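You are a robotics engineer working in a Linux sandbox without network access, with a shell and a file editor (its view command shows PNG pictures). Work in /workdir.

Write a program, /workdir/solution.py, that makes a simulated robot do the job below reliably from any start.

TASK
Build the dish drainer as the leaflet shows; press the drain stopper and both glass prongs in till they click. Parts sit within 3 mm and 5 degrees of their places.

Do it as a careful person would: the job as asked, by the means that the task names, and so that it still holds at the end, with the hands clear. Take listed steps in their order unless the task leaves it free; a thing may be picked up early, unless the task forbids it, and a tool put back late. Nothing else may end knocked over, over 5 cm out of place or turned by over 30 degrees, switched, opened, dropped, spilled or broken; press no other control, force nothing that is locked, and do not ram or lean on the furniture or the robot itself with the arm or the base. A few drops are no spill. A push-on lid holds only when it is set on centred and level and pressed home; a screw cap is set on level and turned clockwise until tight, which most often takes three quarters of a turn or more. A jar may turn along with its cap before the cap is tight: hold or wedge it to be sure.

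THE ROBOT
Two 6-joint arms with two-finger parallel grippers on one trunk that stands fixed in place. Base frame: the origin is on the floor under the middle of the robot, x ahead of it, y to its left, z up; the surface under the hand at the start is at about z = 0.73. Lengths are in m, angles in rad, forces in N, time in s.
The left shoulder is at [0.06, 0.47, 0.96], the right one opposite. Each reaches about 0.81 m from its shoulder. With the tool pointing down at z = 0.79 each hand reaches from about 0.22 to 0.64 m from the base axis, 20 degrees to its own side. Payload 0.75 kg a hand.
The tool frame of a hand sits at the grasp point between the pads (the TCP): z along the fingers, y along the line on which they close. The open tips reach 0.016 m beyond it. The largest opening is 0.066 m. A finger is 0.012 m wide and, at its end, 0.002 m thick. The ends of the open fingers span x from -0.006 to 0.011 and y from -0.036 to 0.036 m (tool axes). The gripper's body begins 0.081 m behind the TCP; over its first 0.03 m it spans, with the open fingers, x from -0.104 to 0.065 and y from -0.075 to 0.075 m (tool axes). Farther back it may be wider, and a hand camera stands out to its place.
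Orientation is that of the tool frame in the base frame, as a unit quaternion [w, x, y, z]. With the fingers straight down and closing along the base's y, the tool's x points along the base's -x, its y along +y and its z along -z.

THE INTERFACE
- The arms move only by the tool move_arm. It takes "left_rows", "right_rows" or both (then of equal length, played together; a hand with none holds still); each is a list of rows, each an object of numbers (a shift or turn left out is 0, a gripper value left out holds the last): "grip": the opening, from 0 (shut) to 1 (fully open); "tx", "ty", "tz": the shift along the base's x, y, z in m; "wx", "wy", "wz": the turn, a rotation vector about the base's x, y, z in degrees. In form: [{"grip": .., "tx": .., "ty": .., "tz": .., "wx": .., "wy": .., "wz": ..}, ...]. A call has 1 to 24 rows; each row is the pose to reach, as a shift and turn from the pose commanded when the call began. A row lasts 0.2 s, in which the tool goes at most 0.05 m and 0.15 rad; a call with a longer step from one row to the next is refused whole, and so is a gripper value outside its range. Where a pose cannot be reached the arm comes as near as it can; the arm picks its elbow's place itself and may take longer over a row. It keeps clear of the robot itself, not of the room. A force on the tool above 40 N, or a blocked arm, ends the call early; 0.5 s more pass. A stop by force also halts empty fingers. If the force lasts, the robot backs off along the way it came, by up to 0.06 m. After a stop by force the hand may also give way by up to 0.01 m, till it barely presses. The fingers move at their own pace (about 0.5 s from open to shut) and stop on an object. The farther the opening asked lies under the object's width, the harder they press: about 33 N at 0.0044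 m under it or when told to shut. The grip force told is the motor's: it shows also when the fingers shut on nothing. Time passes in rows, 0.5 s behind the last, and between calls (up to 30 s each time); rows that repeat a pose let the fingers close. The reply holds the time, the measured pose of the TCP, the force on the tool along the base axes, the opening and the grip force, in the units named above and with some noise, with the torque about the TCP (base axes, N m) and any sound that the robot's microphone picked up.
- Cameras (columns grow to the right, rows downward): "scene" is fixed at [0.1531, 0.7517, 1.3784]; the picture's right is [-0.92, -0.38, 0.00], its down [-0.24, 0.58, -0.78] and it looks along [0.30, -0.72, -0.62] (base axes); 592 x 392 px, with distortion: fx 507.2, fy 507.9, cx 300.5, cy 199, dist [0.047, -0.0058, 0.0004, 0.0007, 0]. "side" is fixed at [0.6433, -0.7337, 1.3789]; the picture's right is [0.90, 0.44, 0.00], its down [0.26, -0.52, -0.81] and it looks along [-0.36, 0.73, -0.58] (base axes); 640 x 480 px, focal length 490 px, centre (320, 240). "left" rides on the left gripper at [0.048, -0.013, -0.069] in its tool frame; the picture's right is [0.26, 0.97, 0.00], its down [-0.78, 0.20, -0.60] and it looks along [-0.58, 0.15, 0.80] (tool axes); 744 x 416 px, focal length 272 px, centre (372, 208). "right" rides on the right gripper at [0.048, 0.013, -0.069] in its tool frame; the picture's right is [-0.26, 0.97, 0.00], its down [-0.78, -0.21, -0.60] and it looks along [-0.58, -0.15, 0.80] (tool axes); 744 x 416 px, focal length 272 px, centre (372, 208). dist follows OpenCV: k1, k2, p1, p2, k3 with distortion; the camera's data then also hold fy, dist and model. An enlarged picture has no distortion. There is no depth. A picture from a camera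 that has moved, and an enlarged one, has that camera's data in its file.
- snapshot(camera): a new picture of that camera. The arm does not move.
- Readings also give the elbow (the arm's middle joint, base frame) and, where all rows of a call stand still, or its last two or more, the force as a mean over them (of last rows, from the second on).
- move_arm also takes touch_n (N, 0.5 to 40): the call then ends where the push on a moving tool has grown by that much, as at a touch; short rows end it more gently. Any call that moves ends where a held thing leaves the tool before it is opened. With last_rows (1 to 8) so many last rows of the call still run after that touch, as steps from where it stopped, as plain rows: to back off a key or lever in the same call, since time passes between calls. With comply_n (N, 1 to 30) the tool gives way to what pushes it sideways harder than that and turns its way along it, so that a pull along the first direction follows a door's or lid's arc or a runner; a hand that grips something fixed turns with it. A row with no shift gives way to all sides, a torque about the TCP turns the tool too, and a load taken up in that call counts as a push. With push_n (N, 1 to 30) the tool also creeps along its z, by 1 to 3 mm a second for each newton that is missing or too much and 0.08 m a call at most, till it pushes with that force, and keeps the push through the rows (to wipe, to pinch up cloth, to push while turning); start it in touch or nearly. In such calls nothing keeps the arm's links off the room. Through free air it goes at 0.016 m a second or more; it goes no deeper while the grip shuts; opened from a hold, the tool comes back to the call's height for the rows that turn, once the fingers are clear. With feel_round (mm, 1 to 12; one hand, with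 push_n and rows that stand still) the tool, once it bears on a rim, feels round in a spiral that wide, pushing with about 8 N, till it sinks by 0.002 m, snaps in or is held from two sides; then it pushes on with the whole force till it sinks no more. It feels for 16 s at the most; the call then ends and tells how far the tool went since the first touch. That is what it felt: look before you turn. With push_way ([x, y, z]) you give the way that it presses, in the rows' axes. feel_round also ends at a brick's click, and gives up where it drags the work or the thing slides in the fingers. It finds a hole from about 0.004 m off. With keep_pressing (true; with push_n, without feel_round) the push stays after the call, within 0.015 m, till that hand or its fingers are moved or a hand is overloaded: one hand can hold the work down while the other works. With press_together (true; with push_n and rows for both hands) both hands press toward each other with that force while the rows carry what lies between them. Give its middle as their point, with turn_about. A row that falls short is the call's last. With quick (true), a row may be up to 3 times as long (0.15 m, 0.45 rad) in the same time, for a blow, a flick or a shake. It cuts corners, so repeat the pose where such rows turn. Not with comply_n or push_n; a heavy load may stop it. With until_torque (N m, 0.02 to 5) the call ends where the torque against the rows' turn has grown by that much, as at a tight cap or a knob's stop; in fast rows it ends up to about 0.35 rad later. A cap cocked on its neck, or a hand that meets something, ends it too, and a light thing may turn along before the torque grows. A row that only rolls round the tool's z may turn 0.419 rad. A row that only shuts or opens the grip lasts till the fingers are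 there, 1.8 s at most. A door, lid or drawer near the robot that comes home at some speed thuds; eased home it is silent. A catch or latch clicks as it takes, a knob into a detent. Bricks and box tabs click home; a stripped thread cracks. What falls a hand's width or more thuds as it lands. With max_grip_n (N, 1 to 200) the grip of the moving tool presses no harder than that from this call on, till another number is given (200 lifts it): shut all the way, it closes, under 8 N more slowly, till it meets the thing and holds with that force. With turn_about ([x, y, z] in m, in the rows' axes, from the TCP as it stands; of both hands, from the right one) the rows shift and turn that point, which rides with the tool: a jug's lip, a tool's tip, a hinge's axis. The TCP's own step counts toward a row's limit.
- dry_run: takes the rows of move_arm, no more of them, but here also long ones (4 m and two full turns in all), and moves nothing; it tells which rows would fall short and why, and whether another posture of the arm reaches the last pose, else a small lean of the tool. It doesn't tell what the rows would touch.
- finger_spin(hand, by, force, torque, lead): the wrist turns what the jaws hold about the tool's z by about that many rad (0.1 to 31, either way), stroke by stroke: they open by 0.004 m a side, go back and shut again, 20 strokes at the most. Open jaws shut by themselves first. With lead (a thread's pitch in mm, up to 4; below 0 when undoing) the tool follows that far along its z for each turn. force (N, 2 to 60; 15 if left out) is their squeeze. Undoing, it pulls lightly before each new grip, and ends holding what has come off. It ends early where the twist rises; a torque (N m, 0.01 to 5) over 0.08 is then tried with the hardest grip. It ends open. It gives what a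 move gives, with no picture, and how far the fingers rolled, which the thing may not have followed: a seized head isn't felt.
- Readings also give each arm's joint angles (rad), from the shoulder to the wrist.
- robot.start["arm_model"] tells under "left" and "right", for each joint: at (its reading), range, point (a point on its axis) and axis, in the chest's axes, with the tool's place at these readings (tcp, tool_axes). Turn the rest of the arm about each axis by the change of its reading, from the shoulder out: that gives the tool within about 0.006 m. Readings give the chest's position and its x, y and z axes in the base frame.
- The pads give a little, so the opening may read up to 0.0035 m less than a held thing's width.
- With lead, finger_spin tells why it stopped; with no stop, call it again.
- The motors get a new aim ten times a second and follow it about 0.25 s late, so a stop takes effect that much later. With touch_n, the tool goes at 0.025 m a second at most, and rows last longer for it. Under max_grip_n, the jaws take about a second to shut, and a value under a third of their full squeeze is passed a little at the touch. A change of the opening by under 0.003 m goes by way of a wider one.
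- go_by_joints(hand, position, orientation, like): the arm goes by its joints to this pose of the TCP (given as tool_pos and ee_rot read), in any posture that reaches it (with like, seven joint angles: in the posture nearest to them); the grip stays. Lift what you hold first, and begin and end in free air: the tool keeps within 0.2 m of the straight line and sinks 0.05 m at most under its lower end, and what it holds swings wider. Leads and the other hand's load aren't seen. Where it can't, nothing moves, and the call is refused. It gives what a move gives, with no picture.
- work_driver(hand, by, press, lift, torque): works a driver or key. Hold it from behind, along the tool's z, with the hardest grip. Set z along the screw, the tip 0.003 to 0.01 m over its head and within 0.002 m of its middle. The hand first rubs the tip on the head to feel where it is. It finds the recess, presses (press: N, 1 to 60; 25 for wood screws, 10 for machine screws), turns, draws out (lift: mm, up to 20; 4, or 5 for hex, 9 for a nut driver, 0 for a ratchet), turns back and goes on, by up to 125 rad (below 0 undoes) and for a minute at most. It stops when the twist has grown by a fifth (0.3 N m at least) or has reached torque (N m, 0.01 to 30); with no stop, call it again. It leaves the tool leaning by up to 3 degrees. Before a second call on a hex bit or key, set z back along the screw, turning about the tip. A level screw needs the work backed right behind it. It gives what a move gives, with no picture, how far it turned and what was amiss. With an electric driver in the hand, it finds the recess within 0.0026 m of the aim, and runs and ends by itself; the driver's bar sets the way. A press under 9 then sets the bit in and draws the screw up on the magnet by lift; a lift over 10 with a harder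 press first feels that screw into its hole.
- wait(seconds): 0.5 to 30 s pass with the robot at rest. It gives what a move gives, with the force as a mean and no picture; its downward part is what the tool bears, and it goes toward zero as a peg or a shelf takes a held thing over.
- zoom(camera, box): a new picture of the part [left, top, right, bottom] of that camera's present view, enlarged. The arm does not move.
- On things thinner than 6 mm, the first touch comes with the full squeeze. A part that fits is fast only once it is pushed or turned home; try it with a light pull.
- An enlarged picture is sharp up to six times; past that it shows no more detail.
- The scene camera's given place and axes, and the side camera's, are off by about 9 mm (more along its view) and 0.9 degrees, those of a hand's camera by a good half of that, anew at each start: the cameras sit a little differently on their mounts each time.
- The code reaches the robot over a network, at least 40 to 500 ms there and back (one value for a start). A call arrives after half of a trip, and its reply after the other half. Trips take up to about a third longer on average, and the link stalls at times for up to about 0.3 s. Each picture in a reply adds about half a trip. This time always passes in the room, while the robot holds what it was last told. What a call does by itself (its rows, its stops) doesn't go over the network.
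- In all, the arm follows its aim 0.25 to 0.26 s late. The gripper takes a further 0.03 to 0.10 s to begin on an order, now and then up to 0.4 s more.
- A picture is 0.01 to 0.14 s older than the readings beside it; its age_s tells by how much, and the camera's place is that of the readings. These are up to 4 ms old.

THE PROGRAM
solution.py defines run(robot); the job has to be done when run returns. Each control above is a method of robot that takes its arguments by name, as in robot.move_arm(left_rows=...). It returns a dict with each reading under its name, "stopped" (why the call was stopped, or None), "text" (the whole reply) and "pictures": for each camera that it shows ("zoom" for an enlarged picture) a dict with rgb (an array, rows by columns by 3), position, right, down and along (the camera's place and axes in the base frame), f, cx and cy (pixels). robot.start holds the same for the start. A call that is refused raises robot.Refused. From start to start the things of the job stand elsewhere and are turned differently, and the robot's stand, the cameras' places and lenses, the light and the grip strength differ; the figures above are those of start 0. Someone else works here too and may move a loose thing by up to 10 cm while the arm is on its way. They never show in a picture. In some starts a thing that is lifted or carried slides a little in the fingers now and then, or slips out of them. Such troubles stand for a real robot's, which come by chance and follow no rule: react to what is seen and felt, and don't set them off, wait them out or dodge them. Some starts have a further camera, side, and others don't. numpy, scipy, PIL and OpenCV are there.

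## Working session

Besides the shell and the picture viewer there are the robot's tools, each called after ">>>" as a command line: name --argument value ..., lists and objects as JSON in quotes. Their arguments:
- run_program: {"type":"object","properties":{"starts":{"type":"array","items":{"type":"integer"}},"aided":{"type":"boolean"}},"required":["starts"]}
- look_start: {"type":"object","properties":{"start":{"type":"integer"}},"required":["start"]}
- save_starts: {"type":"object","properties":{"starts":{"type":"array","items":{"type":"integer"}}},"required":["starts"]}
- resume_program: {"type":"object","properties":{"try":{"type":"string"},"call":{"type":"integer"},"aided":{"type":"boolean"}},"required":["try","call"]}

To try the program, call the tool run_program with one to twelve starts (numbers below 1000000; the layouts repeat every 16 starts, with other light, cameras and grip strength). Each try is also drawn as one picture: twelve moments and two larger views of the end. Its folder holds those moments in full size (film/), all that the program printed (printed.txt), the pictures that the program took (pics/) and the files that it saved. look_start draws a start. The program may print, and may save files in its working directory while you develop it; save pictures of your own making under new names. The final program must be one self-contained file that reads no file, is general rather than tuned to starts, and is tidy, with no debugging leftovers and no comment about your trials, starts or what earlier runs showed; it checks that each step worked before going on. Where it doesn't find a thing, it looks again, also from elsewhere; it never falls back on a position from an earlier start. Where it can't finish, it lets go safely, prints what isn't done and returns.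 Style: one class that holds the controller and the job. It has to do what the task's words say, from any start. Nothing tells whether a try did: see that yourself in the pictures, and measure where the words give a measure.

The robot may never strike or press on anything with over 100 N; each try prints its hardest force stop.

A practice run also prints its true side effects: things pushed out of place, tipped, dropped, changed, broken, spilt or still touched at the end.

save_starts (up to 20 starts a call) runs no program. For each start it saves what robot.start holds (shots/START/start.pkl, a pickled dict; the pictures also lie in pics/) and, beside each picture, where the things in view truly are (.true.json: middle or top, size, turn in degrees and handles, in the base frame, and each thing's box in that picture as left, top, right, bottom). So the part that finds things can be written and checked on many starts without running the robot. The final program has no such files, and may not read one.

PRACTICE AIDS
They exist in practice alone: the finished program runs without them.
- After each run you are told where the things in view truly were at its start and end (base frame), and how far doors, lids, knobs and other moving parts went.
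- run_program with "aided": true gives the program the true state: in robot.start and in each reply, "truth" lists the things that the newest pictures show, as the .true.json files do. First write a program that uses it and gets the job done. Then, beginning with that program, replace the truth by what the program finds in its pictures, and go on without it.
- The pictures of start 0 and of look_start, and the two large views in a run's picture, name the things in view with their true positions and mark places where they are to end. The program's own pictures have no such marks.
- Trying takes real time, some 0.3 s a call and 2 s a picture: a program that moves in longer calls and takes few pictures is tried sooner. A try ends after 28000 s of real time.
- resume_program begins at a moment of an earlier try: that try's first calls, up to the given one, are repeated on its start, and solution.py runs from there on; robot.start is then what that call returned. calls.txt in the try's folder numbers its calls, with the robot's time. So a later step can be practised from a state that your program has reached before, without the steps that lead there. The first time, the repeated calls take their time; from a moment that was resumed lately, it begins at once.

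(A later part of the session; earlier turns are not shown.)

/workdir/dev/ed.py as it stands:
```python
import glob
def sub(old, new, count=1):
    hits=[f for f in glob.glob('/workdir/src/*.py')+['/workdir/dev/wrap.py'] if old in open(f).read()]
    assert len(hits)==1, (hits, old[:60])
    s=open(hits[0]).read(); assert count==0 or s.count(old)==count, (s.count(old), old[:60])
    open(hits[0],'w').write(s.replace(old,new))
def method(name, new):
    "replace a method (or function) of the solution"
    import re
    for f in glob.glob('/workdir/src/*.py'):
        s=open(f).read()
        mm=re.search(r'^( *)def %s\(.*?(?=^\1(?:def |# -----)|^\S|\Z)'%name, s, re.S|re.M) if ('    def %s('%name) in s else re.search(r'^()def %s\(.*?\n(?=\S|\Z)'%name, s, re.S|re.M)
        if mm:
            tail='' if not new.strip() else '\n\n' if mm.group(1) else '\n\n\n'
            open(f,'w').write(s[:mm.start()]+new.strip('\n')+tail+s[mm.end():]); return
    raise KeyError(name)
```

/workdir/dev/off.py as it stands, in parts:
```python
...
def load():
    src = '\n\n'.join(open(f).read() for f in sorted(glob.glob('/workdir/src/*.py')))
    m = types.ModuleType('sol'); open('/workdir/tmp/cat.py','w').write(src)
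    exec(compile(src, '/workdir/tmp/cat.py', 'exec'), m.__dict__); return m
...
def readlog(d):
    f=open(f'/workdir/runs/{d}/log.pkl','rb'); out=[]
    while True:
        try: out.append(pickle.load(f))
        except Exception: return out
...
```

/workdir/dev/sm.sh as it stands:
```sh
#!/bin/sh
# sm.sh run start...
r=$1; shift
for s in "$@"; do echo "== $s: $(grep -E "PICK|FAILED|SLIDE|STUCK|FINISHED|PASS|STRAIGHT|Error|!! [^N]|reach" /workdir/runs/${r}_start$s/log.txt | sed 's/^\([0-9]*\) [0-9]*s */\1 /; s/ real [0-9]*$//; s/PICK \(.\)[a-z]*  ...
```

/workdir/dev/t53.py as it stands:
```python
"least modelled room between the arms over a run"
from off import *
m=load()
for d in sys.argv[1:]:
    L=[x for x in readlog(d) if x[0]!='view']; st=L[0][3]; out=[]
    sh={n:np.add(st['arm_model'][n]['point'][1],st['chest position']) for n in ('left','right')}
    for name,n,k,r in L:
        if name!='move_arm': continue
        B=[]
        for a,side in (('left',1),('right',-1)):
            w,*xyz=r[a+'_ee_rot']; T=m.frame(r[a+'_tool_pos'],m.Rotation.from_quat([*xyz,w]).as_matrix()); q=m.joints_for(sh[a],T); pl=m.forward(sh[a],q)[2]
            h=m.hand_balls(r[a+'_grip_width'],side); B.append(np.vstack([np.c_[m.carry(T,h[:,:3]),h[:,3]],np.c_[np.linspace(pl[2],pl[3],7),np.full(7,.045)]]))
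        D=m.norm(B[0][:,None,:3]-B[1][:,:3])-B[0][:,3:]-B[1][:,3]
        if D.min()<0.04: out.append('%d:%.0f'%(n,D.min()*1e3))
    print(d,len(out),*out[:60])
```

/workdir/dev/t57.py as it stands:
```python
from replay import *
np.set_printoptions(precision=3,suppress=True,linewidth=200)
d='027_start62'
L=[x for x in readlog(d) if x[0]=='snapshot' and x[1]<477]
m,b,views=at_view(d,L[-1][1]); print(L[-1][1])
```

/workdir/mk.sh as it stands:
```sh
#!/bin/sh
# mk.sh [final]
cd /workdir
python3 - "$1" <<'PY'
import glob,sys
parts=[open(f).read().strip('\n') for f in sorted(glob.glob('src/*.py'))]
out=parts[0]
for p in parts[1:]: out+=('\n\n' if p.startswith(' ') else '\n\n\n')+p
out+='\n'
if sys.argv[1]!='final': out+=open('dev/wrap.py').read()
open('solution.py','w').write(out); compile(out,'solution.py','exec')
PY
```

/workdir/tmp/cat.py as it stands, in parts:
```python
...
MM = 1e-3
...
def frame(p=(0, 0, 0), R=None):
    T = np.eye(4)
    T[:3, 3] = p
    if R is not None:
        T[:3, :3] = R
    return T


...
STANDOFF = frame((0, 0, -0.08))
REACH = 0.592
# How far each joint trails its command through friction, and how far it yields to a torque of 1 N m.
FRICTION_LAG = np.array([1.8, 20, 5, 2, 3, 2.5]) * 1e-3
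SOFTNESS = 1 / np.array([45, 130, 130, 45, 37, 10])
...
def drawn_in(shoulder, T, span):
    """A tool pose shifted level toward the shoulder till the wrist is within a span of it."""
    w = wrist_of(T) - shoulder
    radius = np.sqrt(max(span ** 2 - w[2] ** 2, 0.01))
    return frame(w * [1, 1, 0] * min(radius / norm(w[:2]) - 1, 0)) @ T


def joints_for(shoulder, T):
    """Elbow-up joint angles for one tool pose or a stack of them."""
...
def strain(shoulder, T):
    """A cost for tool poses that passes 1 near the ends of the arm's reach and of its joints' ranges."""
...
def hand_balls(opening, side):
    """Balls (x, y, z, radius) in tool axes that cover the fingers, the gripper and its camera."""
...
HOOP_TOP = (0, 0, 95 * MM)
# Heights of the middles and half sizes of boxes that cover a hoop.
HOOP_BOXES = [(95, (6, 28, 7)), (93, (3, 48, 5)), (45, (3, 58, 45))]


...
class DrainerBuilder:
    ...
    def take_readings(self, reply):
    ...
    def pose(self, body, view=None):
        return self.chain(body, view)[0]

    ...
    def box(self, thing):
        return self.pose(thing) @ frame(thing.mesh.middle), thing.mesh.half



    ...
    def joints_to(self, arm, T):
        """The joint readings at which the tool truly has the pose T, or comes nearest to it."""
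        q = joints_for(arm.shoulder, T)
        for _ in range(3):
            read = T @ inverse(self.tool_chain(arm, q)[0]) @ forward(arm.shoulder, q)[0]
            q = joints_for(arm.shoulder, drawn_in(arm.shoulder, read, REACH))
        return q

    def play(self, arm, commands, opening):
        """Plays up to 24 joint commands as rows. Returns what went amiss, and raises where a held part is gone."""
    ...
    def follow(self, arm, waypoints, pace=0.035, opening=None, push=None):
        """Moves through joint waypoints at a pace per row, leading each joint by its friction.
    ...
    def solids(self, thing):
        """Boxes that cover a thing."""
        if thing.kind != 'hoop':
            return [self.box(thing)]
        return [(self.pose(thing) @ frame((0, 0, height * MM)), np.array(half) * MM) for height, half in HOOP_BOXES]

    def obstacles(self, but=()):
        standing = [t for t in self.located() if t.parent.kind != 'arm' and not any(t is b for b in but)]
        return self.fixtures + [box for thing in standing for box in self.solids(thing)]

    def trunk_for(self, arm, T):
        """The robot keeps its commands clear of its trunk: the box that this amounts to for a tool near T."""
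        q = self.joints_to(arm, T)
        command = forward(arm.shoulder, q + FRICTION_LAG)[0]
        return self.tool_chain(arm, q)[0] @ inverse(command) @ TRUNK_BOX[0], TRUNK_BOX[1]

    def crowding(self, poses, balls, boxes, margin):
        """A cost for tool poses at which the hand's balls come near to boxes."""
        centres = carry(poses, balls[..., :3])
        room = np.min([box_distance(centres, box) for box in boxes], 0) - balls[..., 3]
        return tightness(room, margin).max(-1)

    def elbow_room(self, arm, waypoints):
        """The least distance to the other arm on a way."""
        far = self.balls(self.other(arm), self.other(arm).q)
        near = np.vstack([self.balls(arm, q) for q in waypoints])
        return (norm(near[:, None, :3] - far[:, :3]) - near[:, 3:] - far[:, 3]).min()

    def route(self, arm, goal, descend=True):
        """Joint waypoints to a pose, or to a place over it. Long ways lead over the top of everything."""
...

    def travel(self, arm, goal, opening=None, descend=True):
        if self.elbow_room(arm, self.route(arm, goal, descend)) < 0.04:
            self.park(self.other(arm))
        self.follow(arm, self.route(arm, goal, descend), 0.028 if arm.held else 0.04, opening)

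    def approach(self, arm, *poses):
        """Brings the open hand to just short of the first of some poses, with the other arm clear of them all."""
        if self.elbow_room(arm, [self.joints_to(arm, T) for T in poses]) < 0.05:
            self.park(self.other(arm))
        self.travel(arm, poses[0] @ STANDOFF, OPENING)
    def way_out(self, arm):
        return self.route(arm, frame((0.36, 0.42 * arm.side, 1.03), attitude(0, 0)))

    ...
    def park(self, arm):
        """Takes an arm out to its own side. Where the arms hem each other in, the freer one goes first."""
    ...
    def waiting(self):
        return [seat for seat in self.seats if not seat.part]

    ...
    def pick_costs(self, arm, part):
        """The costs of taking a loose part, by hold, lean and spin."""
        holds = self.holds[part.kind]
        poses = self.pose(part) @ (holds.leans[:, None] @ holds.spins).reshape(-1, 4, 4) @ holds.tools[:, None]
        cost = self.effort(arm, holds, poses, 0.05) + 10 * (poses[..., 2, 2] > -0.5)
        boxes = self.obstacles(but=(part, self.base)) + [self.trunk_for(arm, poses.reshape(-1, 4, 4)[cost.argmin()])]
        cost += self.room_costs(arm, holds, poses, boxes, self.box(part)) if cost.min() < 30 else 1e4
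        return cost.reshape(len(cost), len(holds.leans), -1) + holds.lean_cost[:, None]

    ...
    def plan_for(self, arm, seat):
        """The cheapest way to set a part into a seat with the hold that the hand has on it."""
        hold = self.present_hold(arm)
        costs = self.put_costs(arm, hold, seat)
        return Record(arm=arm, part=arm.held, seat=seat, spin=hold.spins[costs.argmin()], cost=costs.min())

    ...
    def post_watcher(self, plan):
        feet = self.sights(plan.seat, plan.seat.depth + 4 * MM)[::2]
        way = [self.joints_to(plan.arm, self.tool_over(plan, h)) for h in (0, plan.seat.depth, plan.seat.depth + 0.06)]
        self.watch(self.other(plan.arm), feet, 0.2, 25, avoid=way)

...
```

```bash
cd /workdir/dev; cat >> t57.py <<'EOF'
LL=[x for x in readlog(d) if x[0]!='view']
for x in LL[473:478]: print(x[1],x[0],list(x[2]),x[3]['left_tool_pos'],x[3]['right_tool_pos'])
b.take_readings(LL[474][3])
arm=b.arms[1]; seat=b.waiting()[0]; plan=b.plan_for(arm,seat)
def go(a,poses):
    balls=m.hand_balls(m.OPENING,1)
    for T in poses:
        print(T[:3,3],T[:3,2],'strain %.2f crowd %.2f room %.3f'%(m.strain(a.shoulder,T),b.crowding(T,balls,b.obstacles(),0.05),b.elbow_room(a,b.route(a,T))))
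    return True
b.go_to_any=go
b.post_watcher(plan)
EOF
python3 t57.py
```

```text
472
473 move_arm ['right_rows'] [0.1173, -0.1194, 0.8607] [0.3524, -0.0302, 0.9659]
474 move_arm ['right_rows'] [0.1173, -0.1193, 0.8606] [0.2841, 0.0142, 0.9662]
475 move_arm ['left_rows'] [0.069, -0.117, 0.8585] [0.2841, 0.0145, 0.9664]
476 move_arm ['left_rows'] [0.0331, -0.0847, 0.8613] [0.2841, 0.0147, 0.9664]
477 move_arm ['left_rows'] [-0.0021, -0.0497, 0.8616] [0.2839, 0.0149, 0.9665]
[0.367 0.134 0.83 ] [-0.5   -0.5   -0.707] strain 0.12 crowd 0.00 room -0.062
[0.3  0.16 0.83] [-0.183 -0.683 -0.707] strain 0.15 crowd 0.00 room -0.040
[0.335 0.152 0.83 ] [-0.354 -0.612 -0.707] strain 0.13 crowd 0.00 room -0.047
[0.393 0.11  0.83 ] [-0.612 -0.354 -0.707] strain 0.12 crowd 0.00 room -0.058
[ 0.143 -0.003  0.887] [ 0.5    0.    -0.866] strain 0.09 crowd 0.05 room 0.029
[0.367 0.143 0.887] [-0.354 -0.354 -0.866] strain 0.10 crowd 0.00 room -0.066
[0.141 0.035 0.887] [ 0.483 -0.129 -0.866] strain 0.09 crowd 0.05 room 0.021
[0.149 0.072 0.887] [ 0.433 -0.25  -0.866] strain 0.08 crowd 0.05 room 0.018
[0.395 0.118 0.887] [-0.433 -0.25  -0.866] strain 0.11 crowd 0.00 room -0.061
[0.297 0.168 0.887] [-0.129 -0.483 -0.866] strain 0.08 crowd 0.00 room -0.047
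[0.259 0.166 0.887] [-0.    -0.5   -0.866] strain 0.14 crowd 0.00 room -0.029
[0.333 0.16  0.887] [-0.25  -0.433 -0.866] strain 0.09 crowd 0.00 room -0.045
```

```bash
cd /workdir/dev; python3 - <<'EOF'
import pickle
st=pickle.load(open('/workdir/shots/0/start.pkl','rb')); print(st['arm_model']['left']['range'])
EOF
cat > /tmp/e7.py <<'EOF'
from ed import *
sub("""# Heights of the middles and half sizes of boxes that cover a hoop.
HOOP_BOXES = [(95, (6, 28, 7)), (93, (3, 48, 5)), (45, (3, 58, 45))]
""","""# Middles and half sizes of boxes that cover a hoop, and the rim of the base.
HOOP_BOXES = [((0, 0, 95), (6, 28, 7)), ((0, 0, 93), (3, 48, 5)), ((0, 0, 45), (3, 58, 45))]
RIM_BOXES = [((x, 0, 10), (1.5, 104, 10)) for x in (-158, 158)] + [((0, y, 10), (159, 1.5, 10)) for y in (-103, 103)]


def boxes_on(T, listed):
    return [(T @ frame(middle), half) for middle, half in np.array(listed) * MM]
""")
sub("""        if thing.kind != 'hoop':
            return [self.box(thing)]
        return [(self.pose(thing) @ frame((0, 0, height * MM)), np.array(half) * MM) for height, half in HOOP_BOXES]
""","""        return boxes_on(self.pose(thing), HOOP_BOXES) if thing.kind == 'hoop' else [self.box(thing)]
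""")
sub("""        boxes = self.obstacles(but=(part, self.base)) + [self.trunk_for(arm, poses.reshape(-1, 4, 4)[cost.argmin()])]
""","""        boxes = self.obstacles(but=(part, self.base)) + boxes_on(self.pose(self.base), RIM_BOXES)
        boxes.append(self.trunk_for(arm, poses.reshape(-1, 4, 4)[cost.argmin()]))
""")
method('elbow_room','''
    def elbow_room(self, arm, waypoints, posture=None):
        """The least distance on a way to the other arm, as it stands or in another posture."""
        far = self.balls(self.other(arm), self.other(arm).q if posture is None else posture)
        near = np.vstack([self.balls(arm, q) for q in waypoints])
        return (cdist(near[:, :3], far[:, :3]) - near[:, 3:] - far[:, 3]).min()
''')
method('travel','''
    def travel(self, arm, goal, opening=None, descend=True):
        """Goes to a pose, after parking the other arm if that is in the way or would be hemmed in."""
        other, way = self.other(arm), self.route(arm, goal, descend)
        if self.elbow_room(arm, way) < 0.04 or self.elbow_room(other, self.way_out(other), way[-1]) < 0.015:
            self.park(other)
            way = self.route(arm, goal, descend)
        self.follow(arm, way, 0.028 if arm.held else 0.04, opening)
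''')
sub("""            q = joints_for(arm.shoulder, drawn_in(arm.shoulder, read, REACH))
        return q
""","""            q = joints_for(arm.shoulder, drawn_in(arm.shoulder, read, REACH))
        q[4] = min(q[4], WRIST_BEND)
        return q
""")
sub("REACH = 0.592\n","REACH = 0.592\nWRIST_BEND = 2.17\n")
EOF
python3 - < /tmp/e7.py; (python3 t9.py 0 1 2 3 4 5 6 7 > /tmp/new2_a.txt &  python3 t9.py 8 9 10 11 12 13 14 15 > /tmp/new2_b.txt; wait); diff <(cat /tmp/new_[ab].txt | sed 's/ [0-9]*s$//') <(cat /tmp/new2_[ab].txt | sed 's/ [0-9]*s$//')
```

```text
[[-3.05433, 3.05433], [-1.81514, 1.22173], [0.0, 0.0], [0.03491, 3.10669], [-3.05433, 3.05433], [-1.8326, 2.19911], [-3.05433, 3.05433]]
9c9
< 8  sR5/0:0.1 rL5/0:0.1 rL30/0:0.7[SLIDE l[-8  6]] hL0/0:0.0 hL0/0:0.0 hL0/0:0.1 hL5/0:0.1 hL15/0:0.1 cR0/0:0.1 dR10/0:0.1 pR0/0:0.0 pR5/0:0.0
---
> 8  sR5/0:0.1 rL5/0:0.1 rL30/0:0.8[SLIDE l[-8  6]] hL0/0:0.0 hL0/0:0.0 hL0/0:0.1 hL5/0:0.1 hL15/0:0.1 cR0/0:0.1 dR10/0:0.1 pR0/0:0.0 pR5/0:0.0
11c11
< 10  sR5/0:0.1 rL20/0:0.4[SLIDE l[-5  7]] rL30/0:0.6[SLIDE l[-5 -1]] hL0/0:0.0 hL0/0:0.0 hL5/0:0.1 hL15/0:0.1 hL20/0:0.2 cR30/0:0.4 dR40/0:0.5 pR40/0:0.5 pR45/0:1.0
---
> 10  sR5/0:0.1 rL20/0:0.4[SLIDE l[-5  7]] rL28/0:1.3[SLIDE l[-5 -1]] hL0/0:0.0 hL0/0:0.0 hL5/0:0.1 hL15/0:0.1 hL20/0:0.2 cR30/0:0.4 dR40/0:0.5 pR40/0:0.5 pR45/0:1.0
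```

```bash
cd /workdir; ./mk.sh final; python3 dev/chk.py; ./mk.sh; cp solution.py tmp/sol_028.py
```

```text
lines 2012 long []
```

>>> run_program --starts '[51,52,53,55,56,57,63,74,76,77,78,94]' --aided true

```text
start 51: the program ran to its end; ended at 672 s after 543 calls; force stops 0; side effects: none; picture: runs/028_start51/film.png
truly, at the start (base frame, m): drainer base middle [0.546, 0.113, 0.742], turned -90.0 degrees; drainer rail middle [0.342, 0.202, 0.741], turned -79.0 degrees; drainer rail middle [0.384, -0.064, 0.741], turned -91.0 degrees; plate hoop middle [0.504, 0.502, 0.789], turned -80.0 degrees; plate hoop middle [0.51, 0.465, 0.789], turned -80.0 degrees; plate hoop middle [0.517, 0.427, 0.789], turned -80.0 degrees; plate hoop middle [0.524, 0.39, 0.789], turned -80.0 degrees; plate hoop middle [0.531, 0.353, 0.789], turned -80.0 degrees; cutlery cup middle [0.476, -0.143, 0.775], turned -93.0 degrees; cup divider middle [0.606, -0.297, 0.792], turned -65.0 degrees; glass prong middle [0.582, -0.097, 0.793], turned 86.0 degrees; glass prong middle [0.579, -0.149, 0.793], turned 86.0 degrees; drain stopper middle [0.356, 0.068, 0.743], turned -63.0 degrees; hoop holder middle [0.517, 0.427, 0.752], turned -80.0 degrees; prong holder middle [0.581, -0.123, 0.74], turned -94.0 degrees
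truly, at the end (base frame, m): drainer base middle [0.45, 0.113, 0.742], turned -90.0 degrees; drainer rail middle [0.395, 0.159, 0.749], turned -90.0 degrees; drainer rail middle [0.505, 0.16, 0.749], turned -90.0 degrees; plate hoop middle [0.45, 0.223, 0.789], turned -90.0 degrees; plate hoop middle [0.45, 0.192, 0.789], turned -90.0 degrees; plate hoop middle [0.449, 0.16, 0.789], turned -90.0 degrees; plate hoop middle [0.45, 0.128, 0.789], turned -90.0 degrees; plate hoop middle [0.451, 0.096, 0.789], turned -89.0 degrees; cutlery cup middle [0.493, 0.0, 0.783], turned -90.0 degrees; cup divider middle [0.493, 0.001, 0.794], turned 90.0 degrees; glass prong middle [0.416, 0.028, 0.797], turned 120.0 degrees; glass prong middle [0.416, -0.022, 0.797], turned 120.0 degrees; drain stopper middle [0.376, 0.003, 0.754], turned -53.0 degrees; hoop holder middle [0.512, 0.428, 0.752], turned -79.0 degrees; divider rack middle [0.604, -0.298, 0.75], turned -65.0 degrees

start 52: the program ran to its end; ended at 1206 s after 786 calls; force stops 0; side effects: none; picture: runs/028_start52/film.png
truly, at the start (base frame, m): drainer base middle [0.536, 0.055, 0.742], turned -85.0 degrees; drainer rail middle [0.37, 0.335, 0.741], turned -70.0 degrees; drainer rail middle [0.359, -0.008, 0.741], turned -80.0 degrees; plate hoop middle [0.568, 0.433, 0.789], turned -86.0 degrees; plate hoop middle [0.57, 0.395, 0.789], turned -86.0 degrees; plate hoop middle [0.572, 0.357, 0.789], turned -86.0 degrees; plate hoop middle [0.575, 0.319, 0.789], turned -86.0 degrees; plate hoop middle [0.577, 0.281, 0.789], turned -86.0 degrees; cutlery cup middle [0.482, -0.206, 0.775], turned -108.0 degrees; cup divider middle [0.369, -0.18, 0.792], turned -80.0 degrees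; glass prong middle [0.599, -0.208, 0.793], turned 87.0 degrees; glass prong middle [0.596, -0.26, 0.793], turned 87.0 degrees; drain stopper middle [0.705, -0.34, 0.743], turned -32.0 degrees; divider rack middle [0.369, -0.18, 0.75], turned -80.0 degrees; prong holder middle [0.597, -0.234, 0.74], turned -93.0 degrees; hoop holder middle [0.572, 0.357, 0.752], turned -86.0 degrees
truly, at the end (base frame, m): drainer base middle [0.44, 0.048, 0.742], turned -78.0 degrees; drainer rail middle [0.484, 0.106, 0.749], turned 102.0 degrees; drainer rail middle [0.377, 0.082, 0.749], turned -78.0 degrees; plate hoop middle [0.431, 0.094, 0.789], turned -77.0 degrees; plate hoop middle [0.417, 0.157, 0.789], turned -77.0 degrees; plate hoop middle [0.423, 0.125, 0.789], turned -77.0 degrees; plate hoop middle [0.438, 0.064, 0.789], turned -77.0 degrees; plate hoop middle [0.444, 0.032, 0.789], turned -78.0 degrees; cutlery cup middle [0.506, -0.051, 0.783], turned -78.0 degrees; cup divider middle [0.506, -0.052, 0.794], turned -78.0 degrees; glass prong middle [0.425, -0.041, 0.797], turned 102.0 degrees; glass prong middle [0.436, -0.09, 0.797], turned 101.0 degrees; drain stopper middle [0.391, -0.074, 0.754], turned -47.0 degrees; hoop holder middle [0.572, 0.357, 0.752], turned -86.0 degrees; divider rack middle [0.369, -0.18, 0.75], turned -80.0 degrees; prong holder middle [0.597, -0.235, 0.74], turned -91.0 degrees
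Setback: the rail is not home
Setback: the base is not where it was
Setback: the divider is not home

start 53: the program ran to its end; ended at 821 s after 589 calls; force stops 0; side effects: none; picture: runs/028_start53/film.png
truly, at the start (base frame, m): drainer base middle [0.458, -0.071, 0.742], turned -88.0 degrees; drainer rail middle [0.271, 0.098, 0.741], turned 116.0 degrees; drainer rail middle [0.271, -0.167, 0.741], turned -109.0 degrees; plate hoop middle [0.495, 0.345, 0.789], turned -71.0 degrees; plate hoop middle [0.507, 0.309, 0.789], turned -71.0 degrees; plate hoop middle [0.52, 0.273, 0.789], turned -71.0 degrees; plate hoop middle [0.532, 0.237, 0.789], turned -71.0 degrees; plate hoop middle [0.545, 0.201, 0.789], turned -71.0 degrees; cutlery cup middle [0.294, -0.419, 0.775], turned -78.0 degrees; cup divider middle [0.285, -0.318, 0.792], turned -96.0 degrees; glass prong middle [0.549, -0.337, 0.793], turned 62.0 degrees; glass prong middle [0.524, -0.383, 0.793], turned 62.0 degrees; drain stopper middle [0.412, -0.439, 0.743], turned -85.0 degrees; divider rack middle [0.285, -0.318, 0.75], turned -96.0 degrees; hoop holder middle [0.52, 0.273, 0.752], turned -71.0 degrees; leaflet middle [0.687, -0.07, 0.863], turned -90.0 degrees
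truly, at the end (base frame, m): drainer base middle [0.353, 0.015, 0.742], turned -90.0 degrees; drainer rail middle [0.408, 0.062, 0.749], turned 90.0 degrees; drainer rail middle [0.298, 0.062, 0.749], turned -90.0 degrees; plate hoop middle [0.353, 0.126, 0.789], turned -90.0 degrees; plate hoop middle [0.353, 0.094, 0.789], turned -90.0 degrees; plate hoop middle [0.353, 0.062, 0.789], turned -90.0 degrees; plate hoop middle [0.352, 0.03, 0.789], turned -90.0 degrees; plate hoop middle [0.352, -0.002, 0.789], turned -89.0 degrees; cutlery cup middle [0.396, -0.098, 0.783], turned -90.0 degrees; cup divider middle [0.396, -0.097, 0.794], turned -90.0 degrees; glass prong middle [0.319, -0.119, 0.797], turned 120.0 degrees; glass prong middle [0.319, -0.069, 0.797], turned 120.0 degrees; drain stopper middle [0.279, -0.094, 0.754], turned -50.0 degrees; divider rack middle [0.285, -0.318, 0.75], turned -96.0 degrees; prong holder middle [0.533, -0.361, 0.74], turned -118.0 degrees; hoop holder middle [0.518, 0.273, 0.752], turned -71.0 degrees

start 55: the program ran to its end; ended at 705 s after 568 calls; force stops 0; side effects: none; picture: runs/028_start55/film.png
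truly, at the start (base frame, m): drainer base middle [0.471, -0.08, 0.742], turned -93.0 degrees; drainer rail middle [0.364, 0.214, 0.741], turned 108.0 degrees; drainer rail middle [0.287, 0.059, 0.741], turned -89.0 degrees; plate hoop middle [0.538, 0.351, 0.789], turned -98.0 degrees; plate hoop middle [0.533, 0.313, 0.789], turned -98.0 degrees; plate hoop middle [0.527, 0.275, 0.789], turned -98.0 degrees; plate hoop middle [0.522, 0.238, 0.789], turned -98.0 degrees; plate hoop middle [0.517, 0.2, 0.789], turned -98.0 degrees; cutlery cup middle [0.299, -0.235, 0.775], turned -175.0 degrees; cup divider middle [0.479, -0.449, 0.792], turned -65.0 degrees; glass prong middle [0.566, -0.293, 0.793], turned 95.0 degrees; glass prong middle [0.571, -0.345, 0.793], turned 95.0 degrees; drain stopper middle [0.32, -0.125, 0.743], turned -153.0 degrees; prong holder middle [0.568, -0.319, 0.74], turned -85.0 degrees; divider rack middle [0.479, -0.449, 0.75], turned -65.0 degrees; leaflet middle [0.727, -0.117, 0.863], turned -91.0 degrees
truly, at the end (base frame, m): drainer base middle [0.377, 0.003, 0.742], turned -91.0 degrees; drainer rail middle [0.323, 0.05, 0.749], turned -91.0 degrees; drainer rail middle [0.433, 0.049, 0.749], turned -91.0 degrees; plate hoop middle [0.377, 0.05, 0.789], turned -91.0 degrees; plate hoop middle [0.378, 0.114, 0.789], turned -91.0 degrees; plate hoop middle [0.378, 0.082, 0.789], turned -91.0 degrees; plate hoop middle [0.377, 0.018, 0.789], turned -91.0 degrees; plate hoop middle [0.378, -0.014, 0.789], turned -90.0 degrees; cutlery cup middle [0.419, -0.111, 0.783], turned 89.0 degrees; cup divider middle [0.419, -0.111, 0.794], turned 89.0 degrees; glass prong middle [0.341, -0.131, 0.797], turned 149.0 degrees; glass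 prong middle [0.342, -0.081, 0.797], turned 150.0 degrees; drain stopper middle [0.302, -0.105, 0.754], turned -151.0 degrees; divider rack middle [0.479, -0.449, 0.75], turned -65.0 degrees; hoop holder middle [0.524, 0.278, 0.752], turned -98.0 degrees; prong holder middle [0.571, -0.319, 0.74], turned -83.0 degrees

start 56: the program ran to its end; ended at 927 s after 573 calls; force stops 0; side effects: none; picture: runs/028_start56/film.png
truly, at the start (base frame, m): drainer base middle [0.468, -0.022, 0.742], turned -89.0 degrees; drainer rail middle [0.299, 0.111, 0.741], turned -80.0 degrees; drainer rail middle [0.328, -0.118, 0.741], turned -90.0 degrees; plate hoop middle [0.498, 0.407, 0.789], turned -96.0 degrees; plate hoop middle [0.495, 0.369, 0.789], turned -96.0 degrees; plate hoop middle [0.491, 0.331, 0.789], turned -96.0 degrees; plate hoop middle [0.487, 0.293, 0.789], turned -96.0 degrees; plate hoop middle [0.484, 0.255, 0.789], turned -96.0 degrees; cutlery cup middle [0.338, -0.343, 0.775], turned -115.0 degrees; cup divider middle [0.435, -0.385, 0.792], turned -97.0 degrees; glass prong middle [0.568, -0.276, 0.793], turned 91.0 degrees; glass prong middle [0.568, -0.328, 0.793], turned 91.0 degrees; drain stopper middle [0.283, -0.251, 0.743], turned -162.0 degrees; divider rack middle [0.435, -0.385, 0.75], turned -97.0 degrees; hoop holder middle [0.491, 0.331, 0.752], turned -96.0 degrees; prong holder middle [0.568, -0.302, 0.74], turned -89.0 degrees
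truly, at the end (base frame, m): drainer base middle [0.387, 0.04, 0.742], turned -87.0 degrees; drainer rail middle [0.33, 0.084, 0.749], turned -87.0 degrees; drainer rail middle [0.44, 0.091, 0.749], turned -87.0 degrees; plate hoop middle [0.381, 0.151, 0.789], turned -87.0 degrees; plate hoop middle [0.383, 0.119, 0.789], turned -87.0 degrees; plate hoop middle [0.385, 0.087, 0.789], turned -87.0 degrees; plate hoop middle [0.387, 0.055, 0.789], turned -87.0 degrees; plate hoop middle [0.389, 0.024, 0.789], turned -86.0 degrees; cutlery cup middle [0.436, -0.069, 0.783], turned -87.0 degrees; cup divider middle [0.436, -0.069, 0.794], turned -87.0 degrees; glass prong middle [0.36, -0.095, 0.797], turned 123.0 degrees; glass prong middle [0.358, -0.045, 0.797], turned 153.0 degrees; drain stopper middle [0.319, -0.072, 0.754], turned 179.0 degrees; divider rack middle [0.434, -0.385, 0.75], turned -97.0 degrees; hoop holder middle [0.491, 0.331, 0.752], turned -95.0 degrees; prong holder middle [0.568, -0.303, 0.74], turned -89.0 degrees

start 57: the program ran to its end; ended at 840 s after 578 calls; force stops 0; side effects: none; picture: runs/028_start57/film.png
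truly, at the start (base frame, m): drainer base middle [0.488, -0.054, 0.742], turned -88.0 degrees; drainer rail middle [0.302, 0.19, 0.741], turned 75.0 degrees; drainer rail middle [0.313, -0.098, 0.741], turned 112.0 degrees; plate hoop middle [0.439, 0.314, 0.789], turned -93.0 degrees; plate hoop middle [0.437, 0.276, 0.789], turned -93.0 degrees; plate hoop middle [0.435, 0.238, 0.789], turned -93.0 degrees; plate hoop middle [0.433, 0.2, 0.789], turned -93.0 degrees; plate hoop middle [0.431, 0.162, 0.789], turned -93.0 degrees; cutlery cup middle [0.45, -0.299, 0.775], turned -168.0 degrees; cup divider middle [0.519, -0.447, 0.792], turned -73.0 degrees; glass prong middle [0.548, -0.263, 0.793], turned 90.0 degrees; glass prong middle [0.548, -0.315, 0.793], turned 90.0 degrees; drain stopper middle [0.383, -0.345, 0.743], turned -88.0 degrees; hoop holder middle [0.435, 0.238, 0.752], turned -93.0 degrees; prong holder middle [0.548, -0.289, 0.74], turned -90.0 degrees; divider rack middle [0.519, -0.447, 0.75], turned -73.0 degrees
truly, at the end (base frame, m): drainer base middle [0.393, -0.045, 0.742], turned -91.0 degrees; drainer rail middle [0.449, 0.001, 0.749], turned -91.0 degrees; drainer rail middle [0.339, 0.002, 0.749], turned 89.0 degrees; plate hoop middle [0.396, 0.066, 0.789], turned -90.0 degrees; plate hoop middle [0.393, -0.03, 0.789], turned 89.0 degrees; plate hoop middle [0.394, 0.034, 0.789], turned -91.0 degrees; plate hoop middle [0.393, 0.002, 0.789], turned -91.0 degrees; plate hoop middle [0.393, -0.062, 0.789], turned -90.0 degrees; cutlery cup middle [0.435, -0.158, 0.783], turned 89.0 degrees; cup divider middle [0.435, -0.158, 0.794], turned 89.0 degrees; glass prong middle [0.358, -0.129, 0.797], turned 120.0 degrees;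 glass prong middle [0.358, -0.179, 0.797], turned 120.0 degrees; drain stopper middle [0.318, -0.153, 0.754], turned -92.0 degrees; divider rack middle [0.519, -0.447, 0.75], turned -73.0 degrees; hoop holder middle [0.435, 0.238, 0.752], turned -93.0 degrees; prong holder middle [0.548, -0.289, 0.74], turned -90.0 degrees

start 63: the program ran to its end; ended at 719 s after 536 calls; force stops 0; side effects: none; picture: runs/028_start63/film.png
truly, at the start (base frame, m): drainer base middle [0.452, 0.084, 0.742], turned -92.0 degrees; drainer rail middle [0.224, 0.268, 0.741], turned 86.0 degrees; drainer rail middle [0.213, -0.151, 0.741], turned 89.0 degrees; plate hoop middle [0.335, 0.473, 0.789], turned -77.0 degrees; plate hoop middle [0.343, 0.436, 0.789], turned -77.0 degrees; plate hoop middle [0.352, 0.398, 0.789], turned -77.0 degrees; plate hoop middle [0.36, 0.361, 0.789], turned -77.0 degrees; plate hoop middle [0.368, 0.324, 0.789], turned -77.0 degrees; cutlery cup middle [0.3, -0.148, 0.775], turned -62.0 degrees; cup divider middle [0.436, -0.257, 0.792], turned -57.0 degrees; glass prong middle [0.542, -0.173, 0.793], turned 86.0 degrees; glass prong middle [0.538, -0.225, 0.793], turned 86.0 degrees; drain stopper middle [0.409, -0.18, 0.743], turned 121.0 degrees; hoop holder middle [0.352, 0.398, 0.752], turned -77.0 degrees; divider rack middle [0.436, -0.257, 0.75], turned -57.0 degrees; prong holder middle [0.54, -0.199, 0.74], turned -94.0 degrees
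truly, at the end (base frame, m): drainer base middle [0.354, 0.084, 0.742], turned -91.0 degrees; drainer rail middle [0.3, 0.132, 0.749], turned 89.0 degrees; drainer rail middle [0.41, 0.13, 0.749], turned 89.0 degrees; plate hoop middle [0.356, 0.195, 0.789], turned -91.0 degrees; plate hoop middle [0.355, 0.163, 0.789], turned -91.0 degrees; plate hoop middle [0.354, 0.131, 0.789], turned -91.0 degrees; plate hoop middle [0.354, 0.099, 0.789], turned -91.0 degrees; plate hoop middle [0.352, 0.067, 0.789], turned -90.0 degrees; cutlery cup middle [0.395, -0.03, 0.783], turned -91.0 degrees; cup divider middle [0.395, -0.029, 0.794], turned 89.0 degrees; glass prong middle [0.318, 0.001, 0.797], turned 119.0 degrees; glass prong middle [0.317, -0.049, 0.797], turned 118.0 degrees; drain stopper middle [0.277, -0.023, 0.754], turned 95.0 degrees; hoop holder middle [0.353, 0.398, 0.752], turned -78.0 degrees; divider rack middle [0.437, -0.257, 0.75], turned -57.0 degrees; prong holder middle [0.539, -0.199, 0.74], turned -94.0 degrees

start 74: the program ran to its end; ended at 876 s after 582 calls; force stops 0; side effects: none; picture: runs/028_start74/film.png
truly, at the start (base frame, m): drainer base middle [0.571, 0.01, 0.742], turned -89.0 degrees; drainer rail middle [0.419, 0.261, 0.741], turned -96.0 degrees; drainer rail middle [0.386, -0.091, 0.741], turned -91.0 degrees; plate hoop middle [0.604, 0.447, 0.789], turned -118.0 degrees; plate hoop middle [0.586, 0.413, 0.789], turned -118.0 degrees; plate hoop middle [0.568, 0.38, 0.789], turned -118.0 degrees; plate hoop middle [0.55, 0.346, 0.789], turned -118.0 degrees; plate hoop middle [0.532, 0.313, 0.789], turned -118.0 degrees; cutlery cup middle [0.437, -0.345, 0.775], turned 45.0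 degrees; cup divider middle [0.549, -0.297, 0.792], turned -73.0 degrees; glass prong middle [0.709, -0.201, 0.793], turned 91.0 degrees; glass prong middle [0.71, -0.253, 0.793], turned 91.0 degrees; drain stopper middle [0.48, -0.244, 0.743], turned 84.0 degrees; hoop holder middle [0.568, 0.38, 0.752], turned -118.0 degrees; divider rack middle [0.549, -0.297, 0.75], turned -73.0 degrees
truly, at the end (base frame, m): drainer base middle [0.474, 0.064, 0.742], turned -88.0 degrees; drainer rail middle [0.417, 0.109, 0.749], turned 92.0 degrees; drainer rail middle [0.527, 0.113, 0.749], turned -88.0 degrees; plate hoop middle [0.473, 0.047, 0.789], turned -87.0 degrees; plate hoop middle [0.473, 0.079, 0.789], turned -88.0 degrees; plate hoop middle [0.471, 0.143, 0.789], turned -88.0 degrees; plate hoop middle [0.471, 0.175, 0.789], turned -88.0 degrees; plate hoop middle [0.471, 0.111, 0.789], turned -88.0 degrees; cutlery cup middle [0.52, -0.047, 0.783], turned -88.0 degrees; cup divider middle [0.52, -0.047, 0.794], turned 91.0 degrees; glass prong middle [0.444, -0.071, 0.797], turned -148.0 degrees; glass prong middle [0.442, -0.021, 0.797], turned 152.0 degrees; drain stopper middle [0.403, -0.047, 0.754], turned 26.0 degrees; hoop holder middle [0.567, 0.381, 0.752], turned -118.0 degrees; divider rack middle [0.55, -0.297, 0.75], turned -72.0 degrees

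start 76: the program ran to its end; ended at 838 s after 612 calls; force stops 0; side effects: none; picture: runs/028_start76/film.png
truly, at the start (base frame, m): drainer base middle [0.474, -0.095, 0.742], turned -92.0 degrees; drainer rail middle [0.303, 0.167, 0.741], turned -103.0 degrees; drainer rail middle [0.325, -0.089, 0.741], turned -86.0 degrees; plate hoop middle [0.496, 0.3, 0.789], turned -112.0 degrees; plate hoop middle [0.481, 0.264, 0.789], turned -112.0 degrees; plate hoop middle [0.466, 0.229, 0.789], turned -112.0 degrees; plate hoop middle [0.452, 0.194, 0.789], turned -112.0 degrees; plate hoop middle [0.437, 0.159, 0.789], turned -112.0 degrees; cutlery cup middle [0.431, -0.313, 0.775], turned -94.0 degrees; cup divider middle [0.447, -0.404, 0.792], turned -55.0 degrees; glass prong middle [0.564, -0.309, 0.793], turned 90.0 degrees; glass prong middle [0.564, -0.361, 0.793], turned 90.0 degrees; drain stopper middle [0.371, -0.373, 0.743], turned 84.0 degrees; divider rack middle [0.447, -0.404, 0.75], turned -55.0 degrees; prong holder middle [0.564, -0.335, 0.74], turned -90.0 degrees; hoop holder middle [0.466, 0.229, 0.752], turned -112.0 degrees
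truly, at the end (base frame, m): drainer base middle [0.373, -0.071, 0.742], turned -94.0 degrees; drainer rail middle [0.322, -0.02, 0.749], turned 86.0 degrees; drainer rail middle [0.431, -0.028, 0.749], turned 86.0 degrees; plate hoop middle [0.374, -0.056, 0.789], turned 86.0 degrees; plate hoop middle [0.373, -0.088, 0.789], turned -93.0 degrees; plate hoop middle [0.378, 0.008, 0.789], turned -94.0 degrees; plate hoop middle [0.381, 0.04, 0.789], turned -94.0 degrees; plate hoop middle [0.376, -0.024, 0.789], turned -94.0 degrees; cutlery cup middle [0.407, -0.186, 0.783], turned -94.0 degrees; cup divider middle [0.407, -0.186, 0.794], turned 86.0 degrees; glass prong middle [0.332, -0.152, 0.797], turned 116.0 degrees; glass prong middle [0.329, -0.202, 0.797], turned 146.0 degrees; drain stopper middle [0.291, -0.174, 0.754], turned 85.0 degrees; divider rack middle [0.449, -0.404, 0.75], turned -55.0 degrees; prong holder middle [0.565, -0.335, 0.74], turned -90.0 degrees; hoop holder middle [0.465, 0.231, 0.752], turned -112.0 degrees

start 77: the program ran to its end; ended at 878 s after 623 calls; force stops 0; side effects: none; picture: runs/028_start77/film.png
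truly, at the start (base frame, m): drainer base middle [0.543, -0.07, 0.742], turned -90.0 degrees; drainer rail middle [0.369, -0.004, 0.741], turned -115.0 degrees; drainer rail middle [0.366, -0.306, 0.741], turned 91.0 degrees; plate hoop middle [0.567, 0.336, 0.789], turned -98.0 degrees; plate hoop middle [0.561, 0.299, 0.789], turned -98.0 degrees; plate hoop middle [0.556, 0.261, 0.789], turned -98.0 degrees; plate hoop middle [0.551, 0.223, 0.789], turned -98.0 degrees; plate hoop middle [0.546, 0.186, 0.789], turned -98.0 degrees; cutlery cup middle [0.595, -0.423, 0.775], turned -75.0 degrees; cup divider middle [0.481, -0.313, 0.792], turned -63.0 degrees; glass prong middle [0.597, -0.284, 0.793], turned 88.0 degrees; glass prong middle [0.595, -0.336, 0.793], turned 88.0 degrees; drain stopper middle [0.423, -0.495, 0.743], turned -177.0 degrees; divider rack middle [0.481, -0.313, 0.75], turned -63.0 degrees; prong holder middle [0.596, -0.31, 0.74], turned -92.0 degrees; leaflet middle [0.768, -0.106, 0.863], turned -91.0 degrees
truly, at the end (base frame, m): drainer base middle [0.434, -0.031, 0.742], turned -86.0 degrees; drainer rail middle [0.485, 0.02, 0.749], turned -86.0 degrees; drainer rail middle [0.376, 0.011, 0.749], turned -86.0 degrees; plate hoop middle [0.426, 0.08, 0.789], turned -86.0 degrees; plate hoop middle [0.429, 0.048, 0.789], turned -85.0 degrees; plate hoop middle [0.43, 0.016, 0.789], turned -86.0 degrees; plate hoop middle [0.435, -0.048, 0.789], turned 94.0 degrees; plate hoop middle [0.432, -0.016, 0.789], turned -86.0 degrees; cutlery cup middle [0.485, -0.14, 0.783], turned -86.0 degrees; cup divider middle [0.485, -0.141, 0.794], turned 94.0 degrees; glass prong middle [0.406, -0.117, 0.797], turned 93.0 degrees; glass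 prong middle [0.409, -0.167, 0.797], turned 93.0 degrees; drain stopper middle [0.368, -0.145, 0.754], turned -138.0 degrees; divider rack middle [0.48, -0.314, 0.75], turned -64.0 degrees; hoop holder middle [0.558, 0.26, 0.752], turned -97.0 degrees; press knob middle [0.398, 0.665, 0.738], turned 90.0 degrees

start 78: the program ran to its end; ended at 1083 s after 655 calls; force stops 0; side effects: none; picture: runs/028_start78/film.png
truly, at the start (base frame, m): drainer base middle [0.427, -0.129, 0.742], turned 90.0 degrees; drainer rail middle [0.248, 0.086, 0.741], turned -82.0 degrees; drainer rail middle [0.269, -0.189, 0.741], turned -97.0 degrees; plate hoop middle [0.418, 0.282, 0.789], turned -60.0 degrees; plate hoop middle [0.437, 0.249, 0.789], turned -60.0 degrees; plate hoop middle [0.455, 0.216, 0.789], turned -60.0 degrees; plate hoop middle [0.474, 0.183, 0.789], turned -60.0 degrees; plate hoop middle [0.493, 0.15, 0.789], turned -60.0 degrees; cutlery cup middle [0.542, -0.487, 0.775], turned 139.0 degrees; cup divider middle [0.261, -0.358, 0.792], turned -121.0 degrees; glass prong middle [0.527, -0.337, 0.793], turned 90.0 degrees; glass prong middle [0.527, -0.389, 0.793], turned 90.0 degrees; drain stopper middle [0.404, -0.453, 0.743], turned 169.0 degrees; divider rack middle [0.261, -0.358, 0.75], turned -121.0 degrees; prong holder middle [0.527, -0.363, 0.74], turned -90.0 degrees; hoop holder middle [0.455, 0.216, 0.752], turned -60.0 degrees
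truly, at the end (base frame, m): drainer base middle [0.339, -0.088, 0.742], turned 90.0 degrees; drainer rail middle [0.394, -0.135, 0.749], turned 90.0 degrees; drainer rail middle [0.284, -0.135, 0.749], turned -90.0 degrees; plate hoop middle [0.339, -0.102, 0.789], turned 90.0 degrees; plate hoop middle [0.338, -0.135, 0.789], turned 90.0 degrees; plate hoop middle [0.339, -0.199, 0.789], turned 90.0 degrees; plate hoop middle [0.339, -0.167, 0.789], turned 90.0 degrees; plate hoop middle [0.339, -0.071, 0.789], turned -90.0 degrees; cutlery cup middle [0.295, 0.024, 0.783], turned 90.0 degrees; cup divider middle [0.295, 0.024, 0.794], turned -90.0 degrees; glass prong middle [0.374, 0.045, 0.797], turned 120.0 degrees; glass prong middle [0.374, -0.005, 0.797], turned 149.0 degrees; drain stopper middle [0.414, 0.02, 0.754], turned 145.0 degrees; divider rack middle [0.263, -0.359, 0.75], turned -121.0 degrees; prong holder middle [0.527, -0.362, 0.74], turned -90.0 degrees; hoop holder middle [0.455, 0.214, 0.752], turned -60.0 degrees

start 94: the program ran to its end; ended at 1057 s after 666 calls; force stops 0; side effects: none; picture: runs/028_start94/film.png
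truly, at the start (base frame, m): drainer base middle [0.427, -0.129, 0.742], turned 90.0 degrees; drainer rail middle [0.248, 0.086, 0.741], turned -82.0 degrees; drainer rail middle [0.269, -0.189, 0.741], turned -97.0 degrees; plate hoop middle [0.418, 0.282, 0.789], turned -60.0 degrees; plate hoop middle [0.437, 0.249, 0.789], turned -60.0 degrees; plate hoop middle [0.455, 0.216, 0.789], turned -60.0 degrees; plate hoop middle [0.474, 0.183, 0.789], turned -60.0 degrees; plate hoop middle [0.493, 0.15, 0.789], turned -60.0 degrees; cutlery cup middle [0.542, -0.487, 0.775], turned 139.0 degrees; cup divider middle [0.261, -0.358, 0.792], turned -121.0 degrees; glass prong middle [0.527, -0.337, 0.793], turned 90.0 degrees; glass prong middle [0.527, -0.389, 0.793], turned 90.0 degrees; drain stopper middle [0.404, -0.453, 0.743], turned 169.0 degrees; divider rack middle [0.261, -0.358, 0.75], turned -121.0 degrees; hoop holder middle [0.455, 0.216, 0.752], turned -60.0 degrees; prong holder middle [0.527, -0.363, 0.74], turned -90.0 degrees
truly, at the end (base frame, m): drainer base middle [0.35, -0.093, 0.742], turned 89.0 degrees; drainer rail middle [0.404, -0.14, 0.749], turned -91.0 degrees; drainer rail middle [0.294, -0.139, 0.749], turned -91.0 degrees; plate hoop middle [0.35, -0.108, 0.789], turned 89.0 degrees; plate hoop middle [0.35, -0.14, 0.789], turned 89.0 degrees; plate hoop middle [0.348, -0.172, 0.789], turned -91.0 degrees; plate hoop middle [0.348, -0.202, 0.789], turned 90.0 degrees; plate hoop middle [0.351, -0.076, 0.789], turned -91.0 degrees; cutlery cup middle [0.308, 0.02, 0.783], turned -91.0 degrees; cup divider middle [0.308, 0.019, 0.794], turned -91.0 degrees; glass prong middle [0.387, 0.041, 0.797], turned 117.0 degrees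; glass prong middle [0.386, -0.009, 0.797], turned 149.0 degrees; drain stopper middle [0.426, 0.015, 0.754], turned -51.0 degrees; divider rack middle [0.261, -0.358, 0.75], turned -122.0 degrees; prong holder middle [0.526, -0.363, 0.74], turned -90.0 degrees; short mould wall middle [0.402, 0.635, 0.767], turned -90.0 degrees
Setback: the cup is not where it was
```

```bash
cd /workdir/dev; ./sm.sh 028 52 94 77; python3 t18.py 028 2>&1 | cut -c1-220 | tail -30; python3 t53.py $(ls ../runs | grep ^028) | cut -c1-200 | grep -v " 0$"; grep -h "!!" ../runs/028_*/log.txt | grep -v "snap\|None pop" | cut -c1-200 | head -20
```

```text
== 52: 12 sR30/0|50 rL5/0|91 SLIDE L [-67 7]|108 rL10/0|155 FAILED the rail is not home|155 rL15/0|172 FAILED the base is not where it was|209 hL0/0|254 hL0/0|297 hL5/0|339 hL15/0|380 hL25/0|423 cR35/0|463 SLIDE R [-43 -27]|479 dR50/0|506 STUCK [-0.4 3.4 87.1]|525 STUCK [-0.6 1.3 87.6]|540 STUCK [-0.1 1.9 86.1]|558 STUCK [0.7 2.1 87.4]|562 FAILED the divider is not home|602 pR10/0|644 pR15/0|690 STRAIGHT|713 STRAIGHT|736 STRAIGHT|759 STRAIGHT|786 FINISHED real 1592 cpu 79|
== 94: 12 sR20/0|52 rR15/0|91 rR16/0|131 SLIDE R [-77 40]|148 hL50/0|191 hL50/9|202 PASS hoop R30/19|256 hL50/19|268 PASS hoop R20/19|323 hL50/19|334 PASS hoop R20/19|388 hL55/0|399 PASS hoop R30/19|444 STUCK [3.7 -1.0 18.9]|466 cR0/0|471 FAILED the cup is not where it was|477 cR0/0|517 dR5/0|561 pR5/0|599 pR15/0|641 STRAIGHT|666 FINISHED real 1397 cpu 81|
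== 77: 12 sR0/0|49 rR25/0|91 rR15/0|104 SLIDE L [-106 -30]|150 SLIDE L [-12 62]|168 hL5/0|215 hL15/0|258 hL25/0|304 hL30/19|346 hL30/19|357 PASS hoop R45/19|409 cR0/0|447 dR10/0|495 pR5/0|532 pR10/0|575 STRAIGHT|598 STRAIGHT|623 FINISHED real 1247 cpu 66|
028_start51 rails -0.5 [ 0.5 -0.5 -0.5 -0.5 -0.5]  1 00 000 0000 00000
028_start52 rails -1.0 [-0.4  0.1  0.1 -1.1 -0.5] 44440 04440 00440 00040 00010
028_start53 rails -1.0 [0. 0. 0. 0. 0.]  2 01 001 0000 00002 00000
028_start55 rails -0.5 [-0.5 -0.5 -0.5 -0.5 -0.5]  0 01 001 0000 00002 00000
028_start56 rails -1.5 [ 0.4  0.4  0.5  0.6 -0.4]  0 01 002 0000 00002 00000
028_start57 rails -0.5 [-0.5 -0.5 -0.5 -0.5 -0.5]  2 20 401 4000 40001 00000
028_start63 rails -1.0 [-0.  0.  0.  0.  0.]  0 00 000 0000 00000
028_start74 rails -1.0 [ 0. -0. -0.  0. -0.]  0 00 000 0002 00000
028_start76 rails -1.1 [-0.2 -0.   0.   0.1  0.1]  2 02 000 0002 00001 00000
028_start77 rails -0.6 [-0.7 -0.5 -0.5 -0.5 -0.3]  2 03 041 0400 04002 04003 04000 00000
028_start78 rails -1.0 [0. 0. 0. 1. 0.]  0 20 040 1040 20040 00010
028_start94 rails -0.5 [ 1.5 -0.5 -0.5 -0.5 -0.5]  2 00 000 0000 30000 20000
0 57 0.28 | 1 2 1.05 | 2 1 1.49 | 3 0  | 4 0  | 5 0  | -0.8627193467560824 0.3149032433943231
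028_start63 1 25:35
028_start76 25 352:39 353:25 354:19 355:18 356:18 357:16 358:16 359:16 360:38 374:30 375:23 376:22 377:22 378:22 379:22 388:33 391:11 393:11 394:14 395:14 396:14 397:14 398:15 399:15 400:15
028_start77 8 365:25 367:27 368:25 369:26 370:26 371:26 372:26 373:26
028_start78 32 213:35 215:31 216:23 217:22 218:21 219:22 220:22 221:23 278:34 280:33 281:26 282:23 283:22 284:22 285:22 286:24 344:26 346:20 347:9 348:6 349:6 350:5 351:5 352:7 410:23 412:16 413:5 414
028_start94 44 212:26 214:23 215:17 216:15 217:15 218:16 219:16 220:17 277:30 279:26 280:18 281:15 282:14 283:14 284:14 285:14 341:27 343:27 344:19 345:15 346:14 347:14 348:14 349:14 350:14 407:22 409
104 155s   !! None None [('left hand out of reach, approached as far as the arm can', "row 2 (row 2: the arm would meet the robot's body; short by 0.005 m and 0.017 rad)")]
```

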